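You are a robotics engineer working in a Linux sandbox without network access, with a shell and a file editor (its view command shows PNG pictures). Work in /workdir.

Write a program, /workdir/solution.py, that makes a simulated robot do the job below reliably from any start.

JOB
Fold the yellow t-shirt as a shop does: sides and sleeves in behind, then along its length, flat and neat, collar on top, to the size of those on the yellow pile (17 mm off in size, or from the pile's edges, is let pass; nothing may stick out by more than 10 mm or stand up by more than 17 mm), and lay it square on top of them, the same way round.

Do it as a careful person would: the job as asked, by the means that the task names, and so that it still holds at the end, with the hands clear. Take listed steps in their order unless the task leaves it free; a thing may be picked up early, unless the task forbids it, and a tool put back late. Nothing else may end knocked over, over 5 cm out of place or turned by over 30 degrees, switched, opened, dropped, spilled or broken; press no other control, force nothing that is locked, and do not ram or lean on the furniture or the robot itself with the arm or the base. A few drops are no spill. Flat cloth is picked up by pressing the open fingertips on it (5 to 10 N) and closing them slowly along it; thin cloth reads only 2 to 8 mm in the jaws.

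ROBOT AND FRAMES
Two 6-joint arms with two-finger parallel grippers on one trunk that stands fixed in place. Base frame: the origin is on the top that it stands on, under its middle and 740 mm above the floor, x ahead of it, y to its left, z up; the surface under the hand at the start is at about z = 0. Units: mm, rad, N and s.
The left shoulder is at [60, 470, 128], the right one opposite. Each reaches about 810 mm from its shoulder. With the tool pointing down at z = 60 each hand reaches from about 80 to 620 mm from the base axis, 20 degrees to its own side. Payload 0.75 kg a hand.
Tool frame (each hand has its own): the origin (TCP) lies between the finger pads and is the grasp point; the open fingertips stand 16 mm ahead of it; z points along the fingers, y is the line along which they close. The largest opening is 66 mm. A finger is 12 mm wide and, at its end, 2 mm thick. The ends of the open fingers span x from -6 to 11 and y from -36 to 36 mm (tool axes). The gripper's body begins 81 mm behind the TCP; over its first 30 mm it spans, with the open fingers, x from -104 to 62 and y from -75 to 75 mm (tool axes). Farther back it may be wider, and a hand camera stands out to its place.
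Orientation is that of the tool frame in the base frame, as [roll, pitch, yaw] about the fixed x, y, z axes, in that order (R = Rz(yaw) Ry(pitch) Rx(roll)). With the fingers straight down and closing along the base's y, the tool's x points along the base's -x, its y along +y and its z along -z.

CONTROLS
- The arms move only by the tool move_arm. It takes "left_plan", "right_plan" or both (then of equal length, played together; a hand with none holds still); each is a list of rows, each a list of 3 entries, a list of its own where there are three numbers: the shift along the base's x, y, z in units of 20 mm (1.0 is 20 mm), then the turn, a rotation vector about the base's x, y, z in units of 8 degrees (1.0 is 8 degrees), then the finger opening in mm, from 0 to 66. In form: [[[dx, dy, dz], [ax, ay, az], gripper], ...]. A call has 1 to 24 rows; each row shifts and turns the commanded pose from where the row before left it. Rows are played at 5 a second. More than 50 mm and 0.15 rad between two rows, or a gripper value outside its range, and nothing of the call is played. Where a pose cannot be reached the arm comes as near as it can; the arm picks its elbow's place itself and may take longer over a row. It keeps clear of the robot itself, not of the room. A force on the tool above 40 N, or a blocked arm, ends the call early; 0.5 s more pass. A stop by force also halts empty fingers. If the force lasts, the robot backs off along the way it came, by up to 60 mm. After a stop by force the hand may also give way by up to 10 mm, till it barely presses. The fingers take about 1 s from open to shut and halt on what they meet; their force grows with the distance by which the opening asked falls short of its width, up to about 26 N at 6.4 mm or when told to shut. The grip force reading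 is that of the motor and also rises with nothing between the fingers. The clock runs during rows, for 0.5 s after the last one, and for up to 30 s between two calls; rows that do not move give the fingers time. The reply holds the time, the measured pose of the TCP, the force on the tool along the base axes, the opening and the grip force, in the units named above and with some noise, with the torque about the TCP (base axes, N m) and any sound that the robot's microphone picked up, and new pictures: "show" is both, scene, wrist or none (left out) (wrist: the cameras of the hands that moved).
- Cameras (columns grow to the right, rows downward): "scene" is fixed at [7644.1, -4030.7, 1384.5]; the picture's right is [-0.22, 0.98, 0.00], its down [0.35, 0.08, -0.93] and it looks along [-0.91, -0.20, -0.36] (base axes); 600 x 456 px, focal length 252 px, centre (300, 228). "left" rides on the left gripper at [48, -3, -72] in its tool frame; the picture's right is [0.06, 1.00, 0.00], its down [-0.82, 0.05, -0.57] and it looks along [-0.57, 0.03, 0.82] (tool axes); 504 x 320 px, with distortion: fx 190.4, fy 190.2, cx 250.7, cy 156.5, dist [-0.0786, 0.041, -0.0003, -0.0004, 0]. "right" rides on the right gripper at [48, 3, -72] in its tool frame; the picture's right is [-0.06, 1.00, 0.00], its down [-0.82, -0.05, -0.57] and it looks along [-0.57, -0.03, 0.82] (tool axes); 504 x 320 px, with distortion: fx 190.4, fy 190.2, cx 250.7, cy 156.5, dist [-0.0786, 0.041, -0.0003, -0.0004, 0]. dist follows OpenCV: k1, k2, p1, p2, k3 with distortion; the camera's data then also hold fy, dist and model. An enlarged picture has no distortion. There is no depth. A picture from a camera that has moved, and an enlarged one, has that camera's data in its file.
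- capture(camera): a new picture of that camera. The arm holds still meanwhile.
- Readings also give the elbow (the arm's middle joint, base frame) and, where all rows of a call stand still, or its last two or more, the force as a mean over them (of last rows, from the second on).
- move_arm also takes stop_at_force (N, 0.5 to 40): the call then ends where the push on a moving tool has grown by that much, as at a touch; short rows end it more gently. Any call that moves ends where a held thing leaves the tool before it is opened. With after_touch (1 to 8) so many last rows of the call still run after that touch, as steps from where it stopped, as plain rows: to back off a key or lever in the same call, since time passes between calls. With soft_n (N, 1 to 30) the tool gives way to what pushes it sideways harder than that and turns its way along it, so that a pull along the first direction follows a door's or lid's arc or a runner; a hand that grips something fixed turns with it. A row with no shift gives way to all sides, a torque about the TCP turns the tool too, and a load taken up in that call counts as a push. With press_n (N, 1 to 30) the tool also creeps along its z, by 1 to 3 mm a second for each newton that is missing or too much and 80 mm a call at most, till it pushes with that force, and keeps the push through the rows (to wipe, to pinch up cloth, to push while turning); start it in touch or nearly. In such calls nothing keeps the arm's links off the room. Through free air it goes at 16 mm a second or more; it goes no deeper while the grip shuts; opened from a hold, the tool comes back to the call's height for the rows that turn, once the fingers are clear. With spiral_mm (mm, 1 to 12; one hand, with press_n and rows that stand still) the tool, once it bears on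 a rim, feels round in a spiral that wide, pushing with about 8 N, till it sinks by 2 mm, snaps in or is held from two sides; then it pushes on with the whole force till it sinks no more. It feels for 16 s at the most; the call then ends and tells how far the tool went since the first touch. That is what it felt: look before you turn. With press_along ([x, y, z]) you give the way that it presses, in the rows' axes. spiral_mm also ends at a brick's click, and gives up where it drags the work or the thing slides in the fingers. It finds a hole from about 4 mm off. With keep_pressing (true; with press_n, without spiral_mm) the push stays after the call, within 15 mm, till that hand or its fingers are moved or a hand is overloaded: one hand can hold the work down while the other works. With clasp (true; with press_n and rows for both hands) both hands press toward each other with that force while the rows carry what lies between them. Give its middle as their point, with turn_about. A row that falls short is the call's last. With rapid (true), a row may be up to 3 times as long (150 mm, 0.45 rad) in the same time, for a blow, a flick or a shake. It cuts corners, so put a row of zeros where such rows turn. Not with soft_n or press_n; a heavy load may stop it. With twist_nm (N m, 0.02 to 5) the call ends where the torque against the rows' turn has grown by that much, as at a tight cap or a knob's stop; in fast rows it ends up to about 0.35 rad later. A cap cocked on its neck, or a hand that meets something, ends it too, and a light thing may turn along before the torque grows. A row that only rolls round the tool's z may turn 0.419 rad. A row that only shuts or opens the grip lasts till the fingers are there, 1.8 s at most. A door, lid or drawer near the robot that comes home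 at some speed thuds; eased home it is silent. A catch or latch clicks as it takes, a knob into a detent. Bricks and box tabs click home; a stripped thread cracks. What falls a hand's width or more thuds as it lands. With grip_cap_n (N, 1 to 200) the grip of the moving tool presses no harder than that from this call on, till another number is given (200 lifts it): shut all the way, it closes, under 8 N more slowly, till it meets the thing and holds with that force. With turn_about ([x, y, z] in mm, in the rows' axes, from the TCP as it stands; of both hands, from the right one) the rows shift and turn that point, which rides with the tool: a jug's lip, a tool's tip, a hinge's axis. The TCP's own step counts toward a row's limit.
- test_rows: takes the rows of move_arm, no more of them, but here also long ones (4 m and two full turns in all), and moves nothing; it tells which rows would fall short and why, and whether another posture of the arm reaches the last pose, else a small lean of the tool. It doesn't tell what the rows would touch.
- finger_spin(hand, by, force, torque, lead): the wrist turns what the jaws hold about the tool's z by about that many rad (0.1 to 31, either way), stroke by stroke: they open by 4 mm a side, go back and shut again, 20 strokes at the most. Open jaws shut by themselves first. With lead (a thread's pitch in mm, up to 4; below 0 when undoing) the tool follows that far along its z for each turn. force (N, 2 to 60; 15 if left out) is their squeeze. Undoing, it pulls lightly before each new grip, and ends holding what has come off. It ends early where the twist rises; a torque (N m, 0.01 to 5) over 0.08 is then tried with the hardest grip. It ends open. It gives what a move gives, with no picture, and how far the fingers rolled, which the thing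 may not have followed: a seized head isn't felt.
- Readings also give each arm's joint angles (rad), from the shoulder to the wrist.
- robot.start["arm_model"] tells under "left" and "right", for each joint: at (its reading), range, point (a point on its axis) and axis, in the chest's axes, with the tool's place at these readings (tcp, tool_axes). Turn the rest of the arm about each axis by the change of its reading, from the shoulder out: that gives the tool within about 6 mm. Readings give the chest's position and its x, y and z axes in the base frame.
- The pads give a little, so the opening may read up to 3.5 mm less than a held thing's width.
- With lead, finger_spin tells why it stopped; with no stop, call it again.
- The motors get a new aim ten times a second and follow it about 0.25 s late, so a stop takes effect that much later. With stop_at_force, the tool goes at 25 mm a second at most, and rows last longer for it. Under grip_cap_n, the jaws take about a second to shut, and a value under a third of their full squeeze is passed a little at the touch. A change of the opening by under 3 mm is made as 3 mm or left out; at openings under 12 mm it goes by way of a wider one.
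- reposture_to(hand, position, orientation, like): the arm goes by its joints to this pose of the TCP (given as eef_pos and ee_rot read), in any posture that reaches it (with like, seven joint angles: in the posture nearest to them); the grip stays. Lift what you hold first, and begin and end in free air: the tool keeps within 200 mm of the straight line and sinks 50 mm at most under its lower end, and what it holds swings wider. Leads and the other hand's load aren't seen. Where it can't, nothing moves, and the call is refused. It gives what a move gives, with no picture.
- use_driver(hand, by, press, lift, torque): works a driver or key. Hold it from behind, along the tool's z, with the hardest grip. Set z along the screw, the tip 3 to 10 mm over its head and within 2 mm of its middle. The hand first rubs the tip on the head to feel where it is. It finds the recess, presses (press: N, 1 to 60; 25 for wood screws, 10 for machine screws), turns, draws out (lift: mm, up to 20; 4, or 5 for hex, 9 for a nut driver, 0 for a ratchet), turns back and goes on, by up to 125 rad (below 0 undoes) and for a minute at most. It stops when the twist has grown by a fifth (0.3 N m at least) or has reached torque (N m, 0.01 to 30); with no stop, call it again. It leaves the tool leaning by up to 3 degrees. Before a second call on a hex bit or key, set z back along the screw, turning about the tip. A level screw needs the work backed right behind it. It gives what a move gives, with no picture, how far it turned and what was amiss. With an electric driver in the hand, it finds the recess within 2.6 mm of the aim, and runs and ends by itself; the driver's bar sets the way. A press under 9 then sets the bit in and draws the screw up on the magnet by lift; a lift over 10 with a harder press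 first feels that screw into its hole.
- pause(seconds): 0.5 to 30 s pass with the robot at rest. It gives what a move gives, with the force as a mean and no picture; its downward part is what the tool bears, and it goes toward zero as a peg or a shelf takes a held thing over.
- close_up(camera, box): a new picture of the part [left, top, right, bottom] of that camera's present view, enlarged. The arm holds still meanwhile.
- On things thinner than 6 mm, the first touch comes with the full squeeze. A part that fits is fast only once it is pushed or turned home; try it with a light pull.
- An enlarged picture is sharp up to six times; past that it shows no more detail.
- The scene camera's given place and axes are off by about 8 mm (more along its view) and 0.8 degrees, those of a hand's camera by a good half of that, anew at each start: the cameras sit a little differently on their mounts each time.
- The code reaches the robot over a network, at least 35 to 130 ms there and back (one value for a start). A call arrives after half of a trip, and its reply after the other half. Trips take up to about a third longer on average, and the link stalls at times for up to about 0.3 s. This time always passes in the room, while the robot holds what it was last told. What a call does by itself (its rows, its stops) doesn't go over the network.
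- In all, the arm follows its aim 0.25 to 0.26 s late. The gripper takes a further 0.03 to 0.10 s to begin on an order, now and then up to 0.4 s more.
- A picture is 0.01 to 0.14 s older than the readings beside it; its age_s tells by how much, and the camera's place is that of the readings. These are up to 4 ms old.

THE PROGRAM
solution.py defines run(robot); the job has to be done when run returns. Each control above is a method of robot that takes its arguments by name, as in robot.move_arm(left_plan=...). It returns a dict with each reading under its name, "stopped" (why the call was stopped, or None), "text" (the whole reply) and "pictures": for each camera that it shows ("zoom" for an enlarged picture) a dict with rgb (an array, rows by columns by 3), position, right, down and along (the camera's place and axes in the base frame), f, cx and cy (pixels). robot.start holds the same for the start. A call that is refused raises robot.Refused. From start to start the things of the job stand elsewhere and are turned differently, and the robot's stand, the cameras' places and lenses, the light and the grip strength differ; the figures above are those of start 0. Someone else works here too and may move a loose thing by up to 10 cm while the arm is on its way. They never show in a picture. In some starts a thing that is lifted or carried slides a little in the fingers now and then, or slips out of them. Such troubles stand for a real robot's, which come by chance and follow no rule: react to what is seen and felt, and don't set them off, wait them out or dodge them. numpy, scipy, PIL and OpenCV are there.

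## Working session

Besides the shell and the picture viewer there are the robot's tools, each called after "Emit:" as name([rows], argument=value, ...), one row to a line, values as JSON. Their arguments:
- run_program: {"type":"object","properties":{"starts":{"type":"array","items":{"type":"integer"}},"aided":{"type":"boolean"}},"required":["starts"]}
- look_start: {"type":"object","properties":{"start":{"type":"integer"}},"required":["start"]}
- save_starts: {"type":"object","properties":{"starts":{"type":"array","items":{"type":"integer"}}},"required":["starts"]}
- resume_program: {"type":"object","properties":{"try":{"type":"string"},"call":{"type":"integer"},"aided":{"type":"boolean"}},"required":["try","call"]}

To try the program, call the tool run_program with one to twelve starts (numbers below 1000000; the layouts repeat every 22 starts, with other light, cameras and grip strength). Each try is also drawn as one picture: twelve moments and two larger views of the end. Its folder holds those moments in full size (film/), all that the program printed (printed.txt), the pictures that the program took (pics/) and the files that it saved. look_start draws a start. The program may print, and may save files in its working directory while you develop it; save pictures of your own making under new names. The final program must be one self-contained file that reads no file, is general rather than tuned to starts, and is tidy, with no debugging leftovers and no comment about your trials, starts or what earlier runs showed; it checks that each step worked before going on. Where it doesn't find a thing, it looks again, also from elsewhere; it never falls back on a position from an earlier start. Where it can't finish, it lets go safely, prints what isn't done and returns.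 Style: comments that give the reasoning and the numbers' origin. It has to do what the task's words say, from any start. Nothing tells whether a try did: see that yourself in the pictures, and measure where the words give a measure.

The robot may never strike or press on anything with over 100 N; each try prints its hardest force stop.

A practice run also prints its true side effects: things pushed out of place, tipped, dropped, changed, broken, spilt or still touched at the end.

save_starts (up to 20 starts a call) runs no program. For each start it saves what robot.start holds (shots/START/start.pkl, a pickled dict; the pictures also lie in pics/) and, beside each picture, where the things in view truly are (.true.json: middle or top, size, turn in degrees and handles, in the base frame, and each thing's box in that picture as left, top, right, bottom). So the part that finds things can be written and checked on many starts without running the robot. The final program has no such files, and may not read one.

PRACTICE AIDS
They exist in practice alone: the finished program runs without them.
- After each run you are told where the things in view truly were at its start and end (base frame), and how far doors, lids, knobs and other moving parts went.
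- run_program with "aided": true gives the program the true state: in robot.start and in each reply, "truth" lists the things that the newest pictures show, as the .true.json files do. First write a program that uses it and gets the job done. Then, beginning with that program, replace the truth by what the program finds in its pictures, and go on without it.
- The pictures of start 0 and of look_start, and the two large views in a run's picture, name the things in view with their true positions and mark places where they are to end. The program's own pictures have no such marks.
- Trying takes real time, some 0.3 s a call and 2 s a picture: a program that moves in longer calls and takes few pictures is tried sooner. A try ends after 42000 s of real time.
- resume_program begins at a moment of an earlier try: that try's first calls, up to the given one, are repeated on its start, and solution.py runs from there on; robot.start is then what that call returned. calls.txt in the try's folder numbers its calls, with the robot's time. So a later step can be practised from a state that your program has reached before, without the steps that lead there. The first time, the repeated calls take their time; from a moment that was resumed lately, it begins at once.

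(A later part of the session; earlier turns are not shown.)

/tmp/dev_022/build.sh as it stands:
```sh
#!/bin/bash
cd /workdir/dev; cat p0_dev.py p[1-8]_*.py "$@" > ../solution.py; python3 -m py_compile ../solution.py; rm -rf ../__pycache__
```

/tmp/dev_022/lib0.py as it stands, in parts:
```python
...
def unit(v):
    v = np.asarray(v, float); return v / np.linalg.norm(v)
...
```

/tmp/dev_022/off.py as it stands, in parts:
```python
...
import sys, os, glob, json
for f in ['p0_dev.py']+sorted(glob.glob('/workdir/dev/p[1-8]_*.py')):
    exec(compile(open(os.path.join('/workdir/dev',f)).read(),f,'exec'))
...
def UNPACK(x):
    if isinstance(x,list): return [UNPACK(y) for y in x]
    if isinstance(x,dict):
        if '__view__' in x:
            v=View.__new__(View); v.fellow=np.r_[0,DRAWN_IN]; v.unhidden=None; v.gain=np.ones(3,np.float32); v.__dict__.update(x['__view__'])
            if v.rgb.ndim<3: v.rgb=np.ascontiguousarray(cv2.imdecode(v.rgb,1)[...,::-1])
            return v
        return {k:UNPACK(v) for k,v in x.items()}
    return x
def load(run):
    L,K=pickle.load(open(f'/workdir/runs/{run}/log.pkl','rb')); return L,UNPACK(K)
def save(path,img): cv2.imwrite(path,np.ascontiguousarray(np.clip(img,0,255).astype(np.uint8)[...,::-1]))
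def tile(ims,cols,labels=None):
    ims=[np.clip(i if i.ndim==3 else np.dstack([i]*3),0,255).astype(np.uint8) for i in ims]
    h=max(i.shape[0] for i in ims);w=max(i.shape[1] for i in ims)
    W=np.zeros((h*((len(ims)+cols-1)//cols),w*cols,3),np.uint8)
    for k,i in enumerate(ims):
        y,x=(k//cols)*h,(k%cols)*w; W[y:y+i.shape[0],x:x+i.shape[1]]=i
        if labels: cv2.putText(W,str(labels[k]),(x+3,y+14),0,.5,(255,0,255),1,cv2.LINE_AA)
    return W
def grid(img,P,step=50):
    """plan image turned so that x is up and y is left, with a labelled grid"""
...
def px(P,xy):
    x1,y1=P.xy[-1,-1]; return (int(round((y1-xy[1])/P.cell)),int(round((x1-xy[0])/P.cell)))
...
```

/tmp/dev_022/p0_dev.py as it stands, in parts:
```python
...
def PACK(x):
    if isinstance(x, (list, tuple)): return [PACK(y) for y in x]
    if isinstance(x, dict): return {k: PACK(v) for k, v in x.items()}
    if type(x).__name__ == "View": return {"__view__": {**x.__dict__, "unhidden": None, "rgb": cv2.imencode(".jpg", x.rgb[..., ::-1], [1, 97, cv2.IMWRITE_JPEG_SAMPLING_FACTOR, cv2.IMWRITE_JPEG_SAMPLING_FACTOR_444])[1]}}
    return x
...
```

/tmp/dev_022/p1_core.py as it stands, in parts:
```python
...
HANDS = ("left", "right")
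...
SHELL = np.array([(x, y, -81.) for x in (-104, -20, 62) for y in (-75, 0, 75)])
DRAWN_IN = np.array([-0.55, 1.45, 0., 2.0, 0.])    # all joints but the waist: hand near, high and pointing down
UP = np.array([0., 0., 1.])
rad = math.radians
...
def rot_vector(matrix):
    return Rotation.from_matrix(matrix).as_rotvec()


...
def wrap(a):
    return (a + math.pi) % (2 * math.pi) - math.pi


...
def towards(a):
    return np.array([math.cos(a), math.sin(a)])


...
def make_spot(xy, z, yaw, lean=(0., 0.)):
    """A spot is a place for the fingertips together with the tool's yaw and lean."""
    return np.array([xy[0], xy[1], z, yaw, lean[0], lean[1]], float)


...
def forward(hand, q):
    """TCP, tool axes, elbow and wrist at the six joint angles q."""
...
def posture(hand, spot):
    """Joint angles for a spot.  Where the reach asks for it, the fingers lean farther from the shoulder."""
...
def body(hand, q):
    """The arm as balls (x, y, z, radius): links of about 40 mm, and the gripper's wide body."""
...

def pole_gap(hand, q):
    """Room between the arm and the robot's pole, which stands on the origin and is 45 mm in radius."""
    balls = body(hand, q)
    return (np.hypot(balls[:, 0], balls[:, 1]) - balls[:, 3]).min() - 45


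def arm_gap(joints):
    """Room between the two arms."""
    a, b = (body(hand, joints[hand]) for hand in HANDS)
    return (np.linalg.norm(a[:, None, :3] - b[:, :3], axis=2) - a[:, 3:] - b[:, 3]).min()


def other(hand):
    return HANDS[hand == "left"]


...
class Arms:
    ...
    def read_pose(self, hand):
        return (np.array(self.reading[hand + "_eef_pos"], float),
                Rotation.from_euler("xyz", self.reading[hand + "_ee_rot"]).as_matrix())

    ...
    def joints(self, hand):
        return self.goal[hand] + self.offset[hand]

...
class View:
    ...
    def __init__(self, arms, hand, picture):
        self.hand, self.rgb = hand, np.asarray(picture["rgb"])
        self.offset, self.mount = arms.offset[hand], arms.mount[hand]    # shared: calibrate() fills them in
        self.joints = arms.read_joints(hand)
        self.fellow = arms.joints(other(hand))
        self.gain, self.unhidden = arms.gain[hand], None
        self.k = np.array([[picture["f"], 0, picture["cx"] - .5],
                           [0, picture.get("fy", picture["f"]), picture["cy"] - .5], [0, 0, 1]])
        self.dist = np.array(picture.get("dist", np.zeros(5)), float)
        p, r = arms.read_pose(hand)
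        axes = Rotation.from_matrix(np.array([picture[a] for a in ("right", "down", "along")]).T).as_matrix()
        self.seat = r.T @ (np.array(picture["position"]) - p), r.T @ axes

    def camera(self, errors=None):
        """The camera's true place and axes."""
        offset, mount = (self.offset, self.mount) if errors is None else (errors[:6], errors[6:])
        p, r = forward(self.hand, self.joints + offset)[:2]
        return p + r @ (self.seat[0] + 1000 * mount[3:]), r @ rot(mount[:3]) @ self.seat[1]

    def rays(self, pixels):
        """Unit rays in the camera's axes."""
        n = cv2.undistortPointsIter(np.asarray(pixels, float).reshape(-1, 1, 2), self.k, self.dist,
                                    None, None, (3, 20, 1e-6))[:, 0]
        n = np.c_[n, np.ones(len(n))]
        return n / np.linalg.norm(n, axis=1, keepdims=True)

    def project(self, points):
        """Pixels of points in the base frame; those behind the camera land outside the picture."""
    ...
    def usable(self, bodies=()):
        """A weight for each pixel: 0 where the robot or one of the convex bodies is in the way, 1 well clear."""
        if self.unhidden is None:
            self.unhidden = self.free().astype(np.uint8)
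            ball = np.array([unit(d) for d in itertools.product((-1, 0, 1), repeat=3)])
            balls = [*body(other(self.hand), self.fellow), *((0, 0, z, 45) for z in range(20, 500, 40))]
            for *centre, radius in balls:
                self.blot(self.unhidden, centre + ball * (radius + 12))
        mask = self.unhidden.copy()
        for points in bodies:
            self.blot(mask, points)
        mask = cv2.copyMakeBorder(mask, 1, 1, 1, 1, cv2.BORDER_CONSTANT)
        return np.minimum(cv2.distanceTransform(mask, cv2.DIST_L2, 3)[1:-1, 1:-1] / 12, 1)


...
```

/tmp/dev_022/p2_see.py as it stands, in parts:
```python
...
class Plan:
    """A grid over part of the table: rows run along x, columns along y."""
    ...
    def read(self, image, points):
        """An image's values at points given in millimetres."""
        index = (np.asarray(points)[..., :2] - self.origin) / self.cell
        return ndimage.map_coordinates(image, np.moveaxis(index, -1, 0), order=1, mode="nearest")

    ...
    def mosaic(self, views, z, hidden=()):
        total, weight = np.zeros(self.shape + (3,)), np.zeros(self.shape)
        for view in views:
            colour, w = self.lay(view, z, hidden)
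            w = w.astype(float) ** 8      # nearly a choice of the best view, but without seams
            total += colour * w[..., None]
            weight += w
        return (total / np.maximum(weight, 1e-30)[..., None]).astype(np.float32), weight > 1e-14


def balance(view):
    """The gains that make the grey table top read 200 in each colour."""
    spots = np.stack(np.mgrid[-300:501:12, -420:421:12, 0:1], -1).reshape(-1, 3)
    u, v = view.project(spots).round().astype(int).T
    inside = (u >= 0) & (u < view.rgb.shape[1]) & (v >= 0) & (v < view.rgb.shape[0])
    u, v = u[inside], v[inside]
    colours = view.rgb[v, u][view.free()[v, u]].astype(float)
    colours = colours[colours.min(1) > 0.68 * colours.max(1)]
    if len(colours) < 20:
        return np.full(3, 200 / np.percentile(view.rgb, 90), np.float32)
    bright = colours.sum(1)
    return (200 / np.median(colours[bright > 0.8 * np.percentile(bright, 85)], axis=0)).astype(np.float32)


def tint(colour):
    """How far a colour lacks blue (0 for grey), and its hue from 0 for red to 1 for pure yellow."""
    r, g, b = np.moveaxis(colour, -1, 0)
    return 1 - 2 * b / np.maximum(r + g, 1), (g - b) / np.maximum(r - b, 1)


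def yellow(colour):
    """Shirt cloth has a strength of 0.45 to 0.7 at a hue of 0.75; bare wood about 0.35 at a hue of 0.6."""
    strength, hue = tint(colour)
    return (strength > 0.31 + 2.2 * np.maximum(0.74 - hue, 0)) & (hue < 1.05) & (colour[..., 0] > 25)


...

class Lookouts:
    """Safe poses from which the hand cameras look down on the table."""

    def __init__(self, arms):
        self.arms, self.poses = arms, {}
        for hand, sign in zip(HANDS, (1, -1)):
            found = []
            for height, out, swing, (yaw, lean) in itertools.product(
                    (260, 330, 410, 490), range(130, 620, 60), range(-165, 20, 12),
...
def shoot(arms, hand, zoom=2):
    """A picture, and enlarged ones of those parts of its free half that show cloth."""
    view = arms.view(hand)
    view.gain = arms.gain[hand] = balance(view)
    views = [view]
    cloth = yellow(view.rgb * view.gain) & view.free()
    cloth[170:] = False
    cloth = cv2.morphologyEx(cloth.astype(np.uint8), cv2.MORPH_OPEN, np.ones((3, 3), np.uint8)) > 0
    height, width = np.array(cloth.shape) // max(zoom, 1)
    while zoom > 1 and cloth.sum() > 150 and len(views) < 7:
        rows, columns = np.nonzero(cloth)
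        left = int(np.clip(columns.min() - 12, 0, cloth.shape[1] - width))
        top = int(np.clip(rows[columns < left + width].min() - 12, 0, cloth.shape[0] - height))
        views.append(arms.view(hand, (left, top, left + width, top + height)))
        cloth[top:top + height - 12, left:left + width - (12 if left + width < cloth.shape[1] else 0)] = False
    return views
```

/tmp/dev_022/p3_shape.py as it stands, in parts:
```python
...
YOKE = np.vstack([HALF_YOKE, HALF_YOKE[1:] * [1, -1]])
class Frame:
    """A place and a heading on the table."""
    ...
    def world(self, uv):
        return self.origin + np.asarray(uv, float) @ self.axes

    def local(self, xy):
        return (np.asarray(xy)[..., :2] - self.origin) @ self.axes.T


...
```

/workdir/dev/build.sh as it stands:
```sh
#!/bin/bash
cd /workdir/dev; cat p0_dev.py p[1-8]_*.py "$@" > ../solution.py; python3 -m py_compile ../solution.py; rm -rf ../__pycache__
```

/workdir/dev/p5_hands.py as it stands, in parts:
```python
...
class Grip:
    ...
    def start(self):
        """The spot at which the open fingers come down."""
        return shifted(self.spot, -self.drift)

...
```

```bash
cd /workdir/dev; python3 - <<'E'
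import re
s=open('p2_see.py').read()
a=s.index('def balance(view):'); b=s.index('def tint(colour):')
s=s[:a]+'''def balance(views):
    """Sets each camera's gains so that the table top, the lightest wide grey in sight, reads 200 in each colour."""
    spots = np.stack(np.mgrid[-420:421:12, -420:421:12, 0:1], -1).reshape(-1, 3)
    for hand in HANDS:
        own, colours = [view for view in views if view.hand == hand], []
        for view in own:
            pixels = view.project(spots)[None]
            seen = cv2.remap(view.usable(), pixels, None, cv2.INTER_NEAREST) > 0.9
            colours.append(cv2.remap(view.rgb, pixels, None, cv2.INTER_LINEAR)[seen])
        colours = np.vstack(colours).astype(float)
        colours = colours[colours.min(1) > 0.68 * colours.max(1)]
        bright = colours.sum(1)
        own[0].gain[:] = 200 / np.median(colours[bright > 0.85 * np.percentile(bright, 92)], axis=0)


'''+s[b:]
s=s.replace('''    view.gain = arms.gain[hand] = balance(view)
''','')
s=s.replace('''class Lookouts:''','''def cloth_in(view):
    """Two layers over a picture: 1 where it shows shirt cloth, and 1 where that cloth is printed on."""
    if view.layers is None:
        colour = cv2.GaussianBlur(view.rgb * view.gain, (0, 0), 0.7)
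        plain, disc = yellow(colour), np.ones((3, 3), bool)
        plain = ndimage.binary_propagation(ndimage.binary_opening(plain, disc), mask=plain)
        cloth = ndimage.binary_fill_holes(ndimage.binary_closing(np.pad(plain, 1, "edge"), disc))[1:-1, 1:-1]
        view.layers = np.dstack([cloth, cloth & ~plain & (colour.max(2) > 60)]).astype(np.float32)
    return view.layers


class Lookouts:''')
s=s.replace('''        return (total / np.maximum(weight, 1e-30)[..., None]).astype(np.float32), weight > 1e-14
''','''        return (total / np.maximum(weight, 1e-30)[..., None]).astype(np.float32), weight > 1e-14

    def carve(self, views, z):
        """The cells at height z that are cloth in every view that shows them, and how surely each is printed on."""
        points = np.dstack([self.xy, np.broadcast_to(z, self.shape)])
        solid, ink, count = np.ones(self.shape, bool), np.zeros(self.shape), np.zeros(self.shape)
        for view in views:
            pixels, ray = view.project(points), view.camera()[0] - points
            seen = cv2.remap(view.usable(), pixels, None, cv2.INTER_LINEAR) > 0.3
            seen &= ray[..., 2] > 0.7 * np.linalg.norm(ray, axis=2)
            layers = cv2.remap(cloth_in(view), pixels, None, cv2.INTER_LINEAR)
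            solid &= ~seen | (layers[..., 0] > 0.5)
            ink += seen * layers[..., 1]
            count += seen
        solid = ndimage.binary_fill_holes(solid & (count > 0))
        return solid, solid * ink / np.maximum(count, 1)
''')
open('p2_see.py','w').write(s)
s=open('p1_core.py').read()
s=s.replace("self.gain, self.unhidden = arms.gain[hand], None","self.gain, self.unhidden, self.layers = arms.gain[hand], None, None")
open('p1_core.py','w').write(s)
s=open('p0_dev.py').read()
s=s.replace('"unhidden": None,','"unhidden": None, "layers": None,')
open('p0_dev.py','w').write(s)
s=open('off.py').read()
s=s.replace("v.unhidden=None;","v.unhidden=None; v.layers=None;")
s+='''PL=json.load(open('/workdir/dev/piles.json'))
def layout(s):
    L,K=load(f'012_start{s}' if s<11 else f'013_start{s}')
    V=K['scan']+K['survey']; G={h:np.ones(3,np.float32) for h in HANDS}
    for v in V: v.gain=G[v.hand]
    balance(V); return L,K
'''
open('off.py','w').write(s)
E
cat > p4_table.py <<'E'


# ---------------------------------------------------------------------------
# The table and the pile.
# ---------------------------------------------------------------------------
PACKET = np.array([229., 189.])     # length and width of a shirt on the pile, with its rounded edges
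LAYER = 20.7                        # its thickness


def box_points(size, count=(7, 7)):
    """A grid of points over a rectangle of that size about the origin."""
    return np.stack(np.meshgrid(*(np.linspace(-s / 2, s / 2, n) for s, n in zip(size, count))), -1).reshape(-1, 2)


class Pile(Frame):
    """The middle of the pile's top shirt; the heading points to its collar."""

    def __init__(self, views, near=(50, 0), within=400., top=None):
        rough = Plan(near, within + 150, 4.)
        solid, ink = rough.carve(views, (top or 3 * LAYER) - 8)
        self.score = -math.inf
        window = Plan((0, 0), 180, rough.cell)
        for angle in np.radians(np.arange(0, 360, 6)):
            u, v = np.moveaxis(Frame((0, 0), angle).local(window.xy), -1, 0)
            beyond = np.maximum(np.abs(u) - PACKET[0] / 2, np.abs(v) - PACKET[1] / 2)
            face, ring = beyond < -10, (beyond > 5) & (beyond < 30)
            chest = face & (u > -85) & (u < 25)      # the print lies towards the fold
            score = (cv2.filter2D(solid.astype(np.float32), -1, face / face.sum() - 0.6 * ring / ring.sum())
                     + cv2.filter2D(ink.astype(np.float32), -1, (2. * chest - face) / chest.sum()))
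            score[np.linalg.norm(rough.xy - near, axis=2) > within] = -1
            if score.max() > self.score:
                self.score, pose = score.max(), np.r_[rough.xy[np.unravel_index(score.argmax(), score.shape)], 100 * angle]

        # The views agree on the print's strokes at the top's true height.
        fine = Plan(pose[:2], 175, 1.5)
        self.top = top or max(LAYER * np.arange(1, 7), key=lambda z: (fine.carve(views, z)[1] ** 3).sum())
        solid, ink = fine.carve(views, self.top - 8)
        depth = cv2.GaussianBlur(fine.depth(solid), (0, 0), 0.8)
        steps = np.linspace(-.8, .8, 9)
        sides = np.array([(s, side) for s in steps for side in (-1, 1)] + [(-1, s) for s in steps])
        collar = YOKE[np.abs(YOKE[:, 1]) < 75]

        def misses(guess):
            frame, half = Frame(guess[:2], guess[2] / 100), guess[3:] / 2
            return fine.read(depth, frame.world(np.vstack([sides * half, (half[0], 0) - collar])))

        fit = optimize.least_squares(lambda g: np.r_[misses(g), (g[3:] - PACKET + 10) / 3], np.r_[pose, PACKET - 10],
                                     loss="cauchy", f_scale=2, max_nfev=30, x_scale=1., diff_step=None,
                                     jac=lambda g: np.array([np.r_[misses(g + e) - misses(g - e), 2 * e[3:] / 3] for e in np.eye(5) / 2]).T).x
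        super().__init__(fit[:2], wrap(fit[2] / 100))
        self.size, self.miss = fit[3:], np.minimum(np.abs(misses(fit)), 8).mean()
        self.ink = ink.sum() * fine.cell ** 2
        self.dev = fine, solid, ink  # DEV
E
cat > t30.py <<'E'
from off import *
import time
ims=[];lab=[]
for s in range(22):
    L,K=layout(s); t=time.time()
    p=Pile(K['scan']); q=PL[str(s)]; T=Frame(q[:2],rad(q[2]))
    print(s,'err',T.local(p.origin).round(1),round(math.degrees(wrap(p.angle-T.angle)),1),'size',p.size.round(),'top',round(p.top),'score %.2f miss %.1f ink %.0f'%(p.score,p.miss,p.ink),'%.1fs'%(time.time()-t),K['scan'][0].gain)
    P,so,ink=p.dev; im=grid(np.dstack([so*200,so*200*(1-ink),so*60]),P,1000)
    cv2.polylines(im,[np.array([px(P,T.world((a*114.5,b*94.5))) for a,b in ((1,1),(1,-1),(-1,-1),(-1,1))])],True,(0,160,255),1); ims.append(im);lab.append(s)
save('/tmp/a.png',tile(ims,6,lab))
E
python3 t30.py
```

```text
0 err [-0.3 -4.8] 1.0 size [220. 183.] top 62 score 1.33 miss 1.9 ink 7087 1.0s [1.31 1.32 1.35]
1 err [-17.8 -30.2] -4.5 size [227. 174.] top 124 score 1.30 miss 4.3 ink 6981 1.1s [1.25 1.19 1.18]
2 err [-17.  -18.9] -2.2 size [196. 206.] top 104 score 1.29 miss 3.3 ink 6793 1.1s [1.19 1.14 1.12]
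3 err [  7.9 -51.9] -4.8 size [176. 165.] top 124 score 1.34 miss 3.2 ink 7997 1.1s [1.18 1.12 1.1 ]
4 err [-8.3 -0.9] 1.3 size [224. 187.] top 62 score 1.31 miss 2.4 ink 7533 1.1s [1.32 1.32 1.35]
5 err [ 4.  -3.8] 0.1 size [218. 189.] top 62 score 1.31 miss 2.3 ink 6990 1.1s [1.06 1.1  1.16]
6 err [-20.6 -27.2] 18.6 size [156. 179.] top 124 score 1.26 miss 4.6 ink 7826 1.1s [1.37 1.32 1.29]
7 err [  1.9 -24.5] -5.7 size [195. 212.] top 104 score 1.29 miss 3.3 ink 8023 1.1s [1.16 1.2  1.18]
8 err [ 6.7 -4.6] -0.6 size [209. 191.] top 62 score 1.28 miss 2.2 ink 6828 1.1s [1.28 1.23 1.25]
9 err [ 1.3 -3.3] 0.3 size [211. 186.] top 62 score 1.35 miss 2.2 ink 7564 1.1s [1.17 1.14 1.12]
10 err [-0.1  0.5] 3.9 size [218. 185.] top 62 score 1.28 miss 3.4 ink 6805 1.1s [1.02 1.05 1.06]
11 err [-0.9 -2. ] 0.5 size [218. 183.] top 62 score 1.35 miss 1.8 ink 7347 1.1s [1.41 1.33 1.31]
12 err [-5.3 -5.4] 1.7 size [231. 165.] top 21 score 1.29 miss 3.2 ink 8091 1.1s [1.26 1.21 1.18]
13 err [-2.2  8.1] -0.2 size [228. 194.] top 41 score 1.35 miss 2.3 ink 7436 1.1s [1.   0.98 0.98]
14 err [ -6.3 -44.2] 2.0 size [184. 161.] top 124 score 1.30 miss 2.8 ink 6933 1.1s [1.24 1.09 1.04]
15 err [-13.2   0.2] -0.1 size [235. 175.] top 21 score 0.86 miss 2.6 ink 2734 1.1s [1.08 1.05 1.05]
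16 err [  3.2 -18.3] 3.7 size [191. 186.] top 104 score 1.19 miss 4.0 ink 6692 1.1s [1.28 1.23 1.23]
17 err [-14.4 -12.1] -79.6 size [211. 175.] top 62 score 1.06 miss 4.2 ink 6247 1.1s [1.01 1.02 1.03]
18 err [-5.  0.] 1.9 size [224. 181.] top 62 score 1.30 miss 2.5 ink 6920 1.1s [1.12 1.12 1.13]
19 err [ 8.  -1.5] 1.0 size [215. 182.] top 62 score 1.30 miss 2.1 ink 6419 1.1s [1.03 1.06 1.12]
20 err [-3.1 -9.7] -2.2 size [222. 185.] top 41 score 1.27 miss 2.8 ink 8838 1.1s [1.32 1.12 1.05]
21 err [-5.2 -4.7] -0.7 size [231. 168.] top 21 score 1.04 miss 3.1 ink 6159 1.1s [1.27 1.23 1.2 ]
```

View /tmp/a.png

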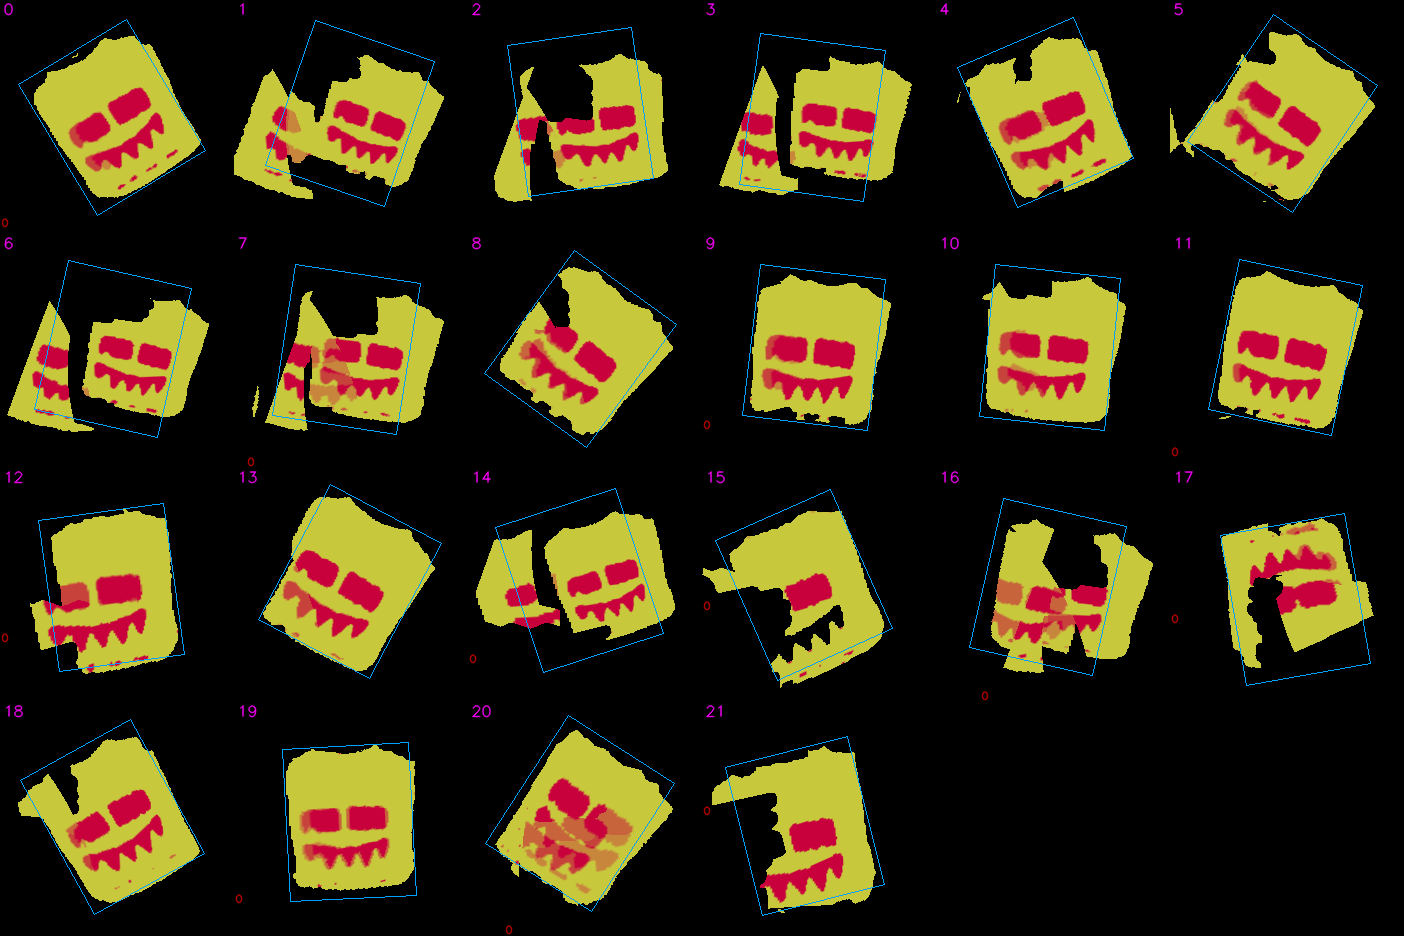

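```bash
cd /workdir/dev; cat > t31.py <<'E'
from off import *
L,K=layout(4)
ims=[]
for v in K['scan'][:3]:
    im=v.rgb*v.gain*.9; im[v.usable()<.3]*=[.6,.6,1]; ims.append(im)
L,K=layout(17)
for v in K['scan'][:3]:
    im=v.rgb*v.gain*.9; im[v.usable()<.3]*=[.6,.6,1]; ims.append(im)
save('/tmp/a.png',tile(ims,3))
E
python3 t31.py
```

```text
(no output)
```

View /tmp/a.png

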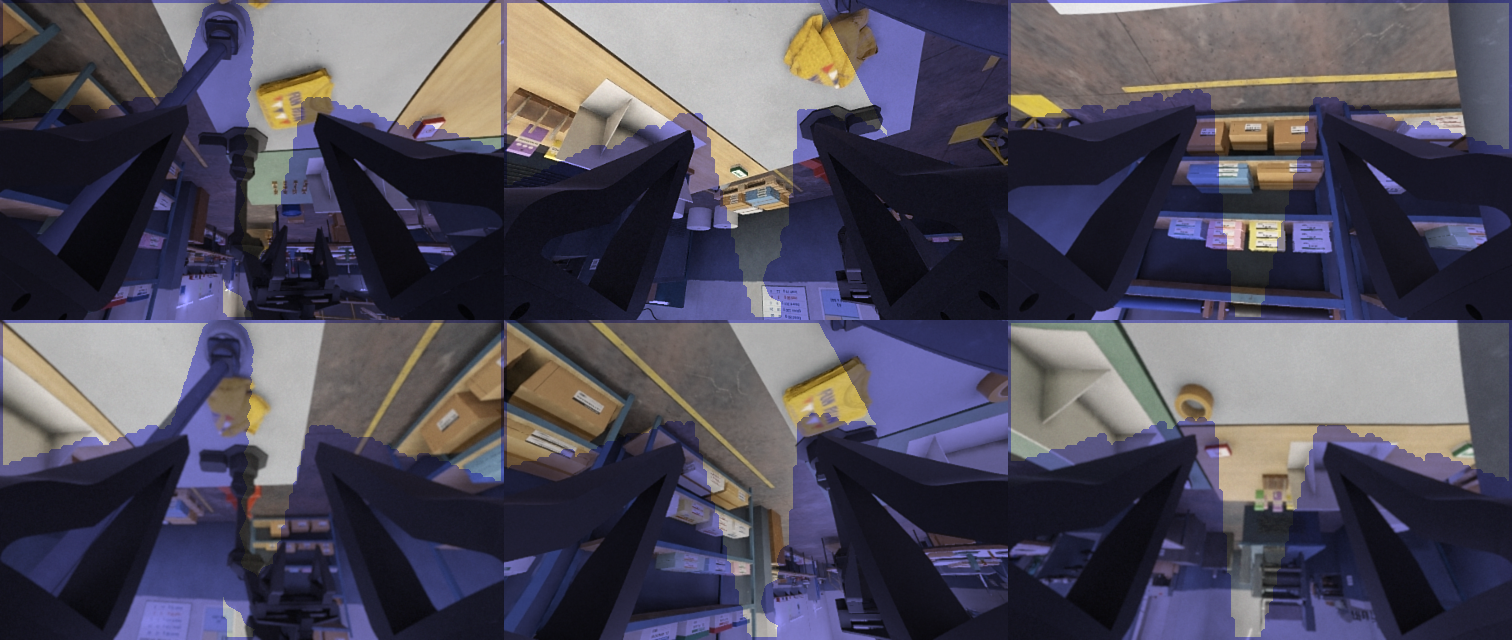

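```bash
cd /workdir/dev; cat > t31.py <<'E'
from off import *
L,K=layout(4)
ims=[]
for v in [K['scan'][0],K['scan'][5]]+[K['survey'][k] for k in (4,19)]:
    im=cv2.resize((255*(v.rgb/255.)**.5).astype(np.uint8),None,fx=1.5,fy=1.5,interpolation=cv2.INTER_CUBIC)
    for z in range(0,900,100):
        for R,c in ((20,(255,0,0)),(45,(0,255,0))):
            d=unit(v.camera()[0][:2]); n=np.array([-d[1],d[0]])
            for s in (-1,1):
                p=v.project(np.array([[*(s*R*n),z]]))[0]; cv2.circle(im,tuple((p*1.5).astype(int).tolist()),2,c,-1)
    ims.append(im)
save('/tmp/a.png',tile(ims,2))
E
python3 t31.py; grep -rh -i "out of reach\|itself\|trunk" /workdir/runs/*/log.txt | cut -c1-260 | sed 's/.*SHORT//' | sort | uniq -c | sort -rn | head
```

```text
(no output)
```

View /tmp/a.png

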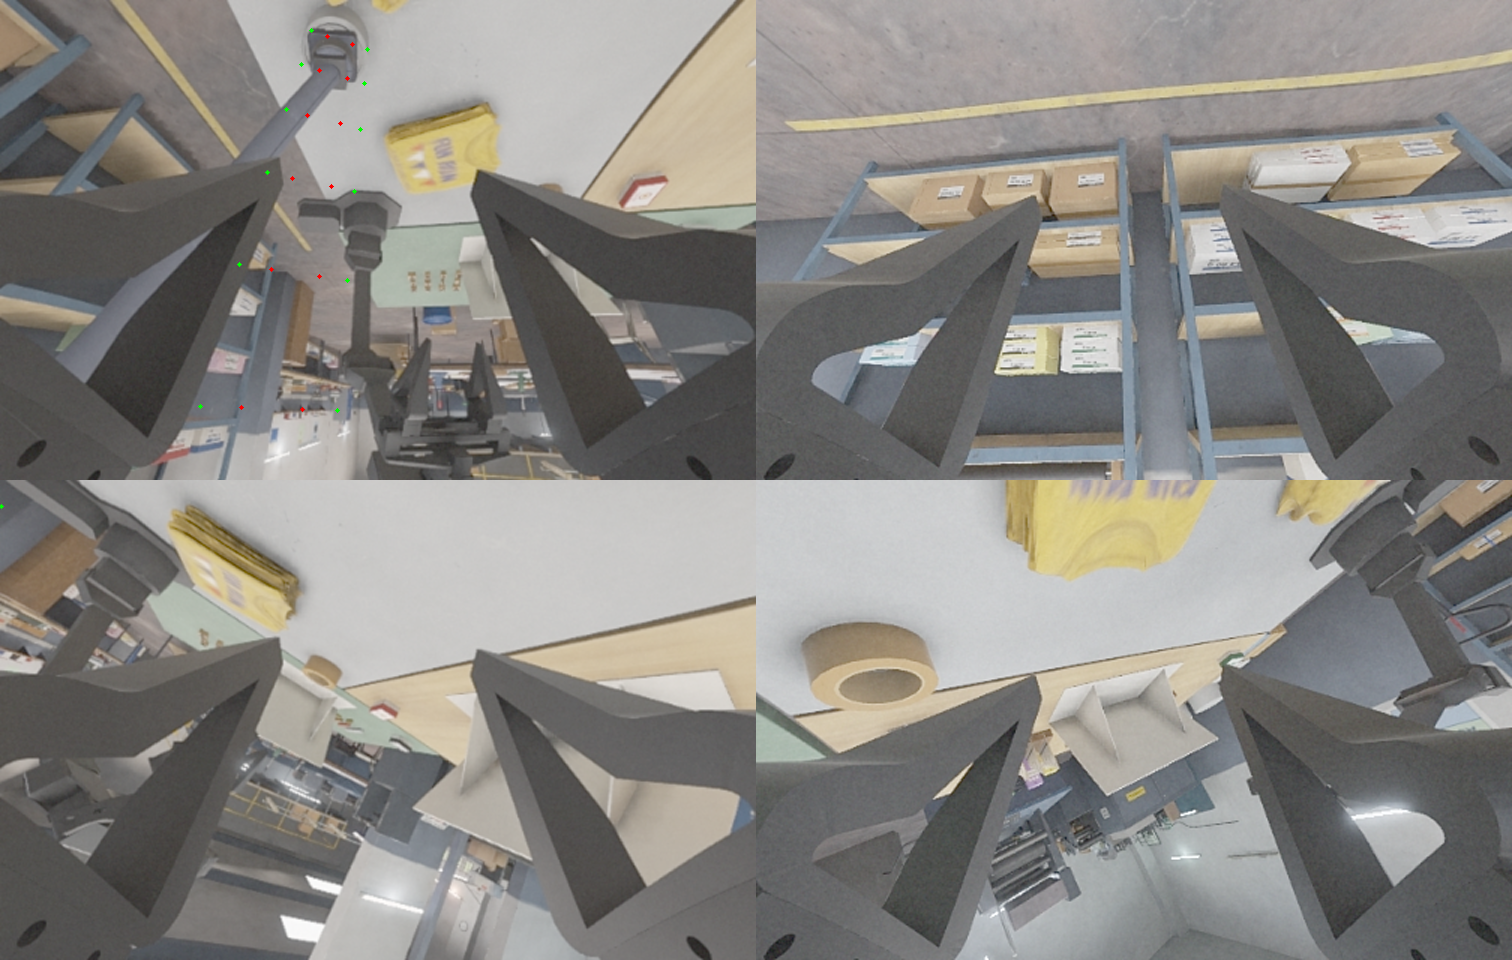

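```bash
cd /workdir/dev; cat > t31.py <<'E'
from off import *
L,K=layout(4)
v=K['scan'][0]; c,r=v.camera()
for p in ((325,75),(290,115),(252,155),(125,300),(70,385)):
    d=r@v.rays(np.array([p])/1.5)[0]; print(c+d*(-c[1]/d[1]))
ims=[];lab=[]
rod=np.array([(0,0,110)])+np.linspace(0,1,11)[:,None]*np.array([-480,0,1000])
allv=[(s,k,v) for s in (4,17) for k,v in enumerate(layout(s)[1]['scan'])]
for s,k,v in allv:
    p=v.project(rod); ins=(p[:,0]>0)&(p[:,0]<504)&(p[:,1]>0)&(p[:,1]<320)
    if ins.sum()<2: continue
    im=(255*(v.rgb/255.)**.5).astype(np.uint8)
    for q in p: cv2.circle(im,tuple(q.astype(int).tolist()),2,(255,0,0),-1)
    ims.append(im); lab.append(f'{s} {k} {v.camera()[0].round()}')
save('/tmp/a.png',tile(ims[:9],3,lab))
s=pickle.load(open('/workdir/shots/4/start.pkl','rb')); print({k:v for k,v in s['pictures']['scene'].items() if k!='rgb'})
E
python3 t31.py
```

```text
[-11.22   0.   103.07]
[-42.6    0.   195.05]
[-70.73   0.   266.04]
[-130.94    0.    431.1 ]
[-137.1     0.    489.46]
{'position': array([3979.8, 2139.7, 1391.8]), 'right': array([-0.85,  0.52,  0.  ]), 'down': array([ 0.16,  0.26, -0.95]), 'along': array([-0.5 , -0.81, -0.3 ]), 'f': 196.2, 'cx': 300.0, 'cy': 228.0, 'age_s': 0.045}
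```

View /tmp/a.png

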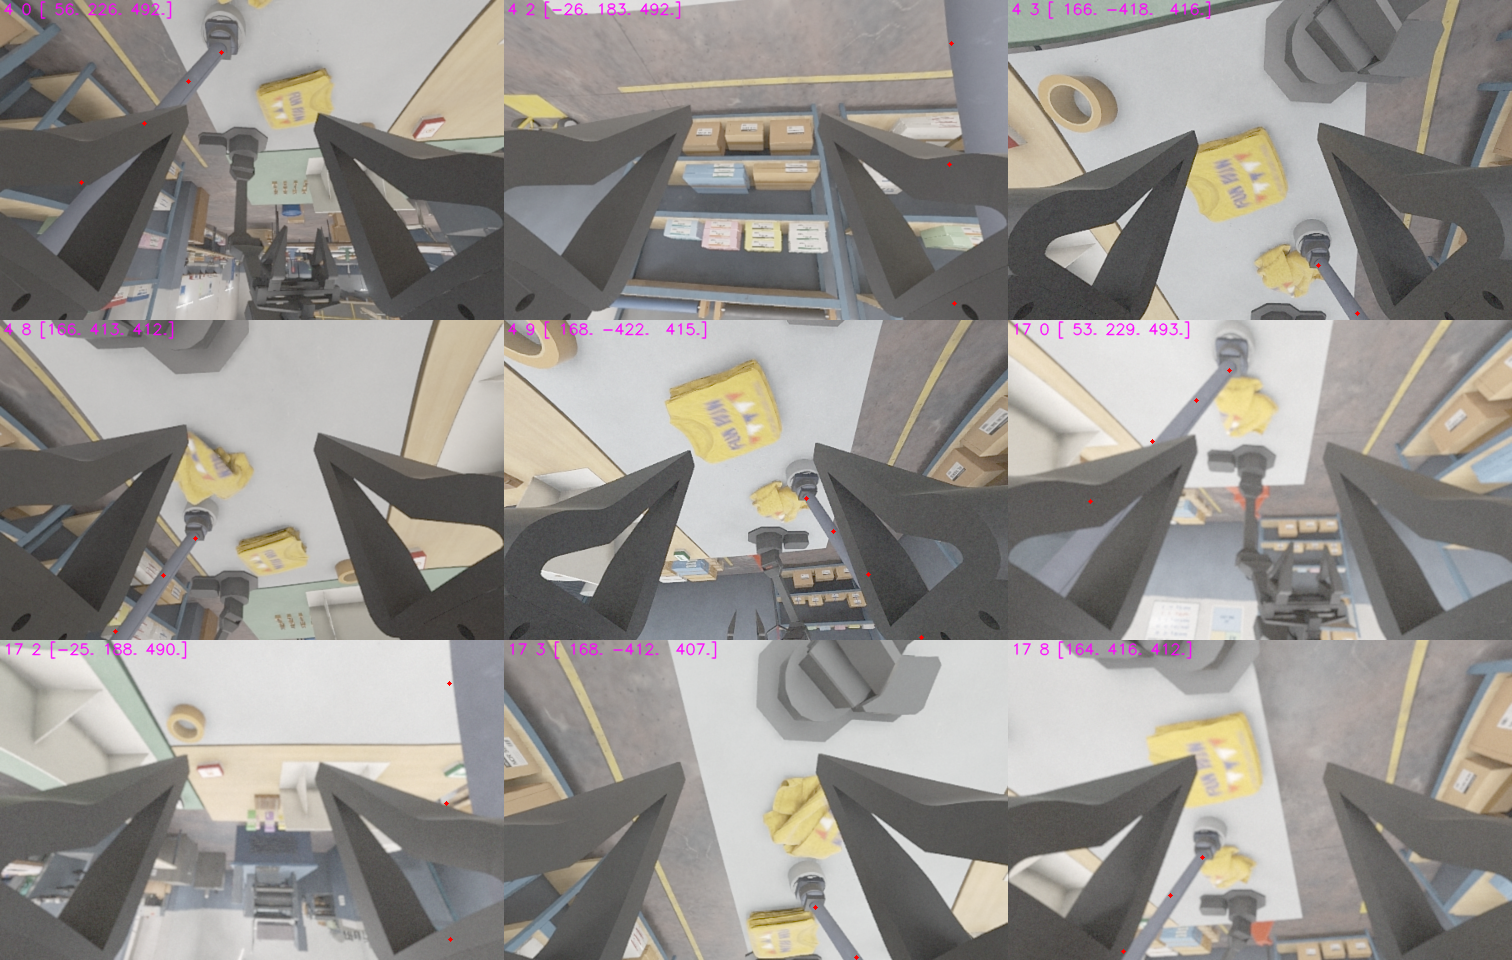

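```bash
cd /workdir/dev; python3 - <<'E'
s=open('p1_core.py').read()
a=s.index('def pole_gap(hand, q):'); b=s.index('def arm_gap(joints):')
s=s[:a]+'''def gap(a, b):
    """Room between two sets of balls."""
    return (np.linalg.norm(a[:, None, :3] - b[:, :3], axis=2) - a[:, 3:] - b[:, 3]).min()


def pole_gap(hand, q):
    return gap(body(hand, q), POLE)


'''+s[b:]
s=s.replace('''    """Room between the two arms."""
    a, b = (body(hand, joints[hand]) for hand in HANDS)
    return (np.linalg.norm(a[:, None, :3] - b[:, :3], axis=2) - a[:, 3:] - b[:, 3]).min()
''','''    return gap(*(body(hand, joints[hand]) for hand in HANDS))
''')
s=s.replace('''DRAWN_IN = ''','''# The robot's pole as balls (x, y, z, radius), as the hand cameras show it: a foot, and a tube that leans back by 20 degrees.
POLE = np.array([(0, 0, 20, 56), (0, 0, 70, 50)] + [(26 - 0.364 * z, 0, z, 23) for z in range(120, 860, 20)])
DRAWN_IN = ''',1)
s=s.replace("balls = [*body(other(self.hand), self.fellow), *((0, 0, z, 45) for z in range(20, 500, 40))]\n            for *centre, radius in balls:","for *centre, radius in [*body(other(self.hand), self.fellow), *POLE]:")
open('p1_core.py','w').write(s)
E
cat > e13.py <<'E'
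def run(robot):
    A = Arms(robot)
    p0, r0 = A.read_pose("left")
    for x, y, z, lean in [(x, -190, 270, 55) for x in (-60, -100, -130, -160, -190)] + [(x, -160, 75, 30) for x in (30, 0, -30, -60)] + [(x, 0, 10, 0) for x in (150, 120, 90, 70)]:
        q = posture("left", make_spot((x, y), z, 0, rad(lean) * towards(rad(-90))))
        p, r = forward("left", q)[:2]
        mid = np.array([250, y, 330.])
        rows = [[((mid - p0) / 20).tolist(), (rot_vector(r @ r0.T) / rad(8)).tolist(), 66], [((p - mid) / 20).tolist(), [0, 0, 0], 66]]
        try: t = robot.test_rows(left_plan=rows)["text"]
        except robot.Refused as e: t = "REF " + str(e)
        print(x, y, z, "gap", round(pole_gap("left", q)), t.replace("\n", " | ")[:330])
E
./build.sh e13.py
```

```text
(no output)
```

Emit:
run_program(starts=[21], aided=true)

```text
start 21: the program ran to its end; ended at 1 s after 13 calls; force stops 0; side effects: none; picture: runs/023_start21/film.png
truly, at the start (base frame, mm): tape roll middle [323.0, -461.0, 24.0], turned -98.0 degrees; card box middle [554.0, -473.0, 18.0], turned 90.0 degrees; forme leaflet middle [302.0, -752.0, 133.0], turned -8.0 degrees
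truly, at the end (base frame, mm): tape roll middle [323.0, -461.0, 24.0], turned -98.0 degrees; card box middle [554.0, -473.0, 18.0], turned 90.0 degrees; forme leaflet middle [302.0, -752.0, 133.0], turned -8.0 degrees
)
-100 -190 270 gap -42 left hand would fall short: row 1, 2 (row 1: the arm is stretched; short by 25.0 mm and 0.035 rad; no clear posture reaches the last pose from here; it does with the tool turned by [-0.367, 0.209, -0.314] rad about the base axes)
-130 -190 270 gap -47 left hand would fall short: row 1, 2 (row 1: the arm is stretched; short by 25.0 mm and 0.035 rad; no clear posture reaches the last pose from here; it does with the tool turned by [-0.524, 0.0, 0.0] rad about the base axes)
-160 -190 270 gap -23 left hand would fall short: row 1, 2 (row 1: the arm is stretched; short by 18.0 mm and 0.017 rad; another posture of the arm reaches the last pose)
-190 -190 270 gap 3 left hand would fall short: row 2 (row 2: the arm would meet the robot's body; short by 138.0 mm and 0.0 rad; another posture of the arm reaches the last pose)
30 -160 75 gap 18 left hand would fall short: row 1, 2 (row 1: the arm is stretched; short by 126.0 mm and 0.105 rad; another posture of the arm reaches the last pose)
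0 -160 75 gap 5 left hand would fall short: row 1, 2 (row 1: the arm is stretched; short by 126.0 mm and 0.105 rad; another posture of the arm reaches the last pose)
-30 -160 75 gap -7 left hand would fall short: row 1, 2 (row 1: the arm is stretched; short by 126.0 mm and 0.105 rad; no clear posture reaches the last pose from here; it does with the tool turned by [-0.192, 0.157, -0.087] rad about the base axes)
-60 -160 75 gap -29 left hand would fall short: row 1, 2 (row 1: the arm is stretched; short by 126.0 mm and 0.105 rad; no clear posture reaches the last pose from here; it does with the tool turned by [-0.367, 0.314, -0.192] rad about the base axes)
150 0 10 gap 35 left hand would fall short: row 1, 2 (row 1: joint 5 at its end (1 is at the shoulder); short by 60.0 mm and 0.0 rad; another posture of the arm reaches the last pose)
120 0 10 gap 7 left hand would fall short: row 1, 2 (row 1: joint 5 at its end (1 is at the shoulder); short by 60.0 mm and 0.0 rad; another posture of the arm reaches the last pose)
90 0 10 gap -17 left hand would fall short: row 1, 2 (row 1: joint 5 at its end (1 is at the shoulder); short by 60.0 mm and 0.0 rad; another posture of the arm reaches the last pose)
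70 0 10 gap -30 left hand would fall short: row 1, 2 (row 1: joint 5 at its end (1 is at the shoulder); short by 60.0 mm and 0.0 rad; no clear posture reaches the last pose from here; it does with the tool turned by [-0.192, 0.192, 0.0] rad about the base axes)
```

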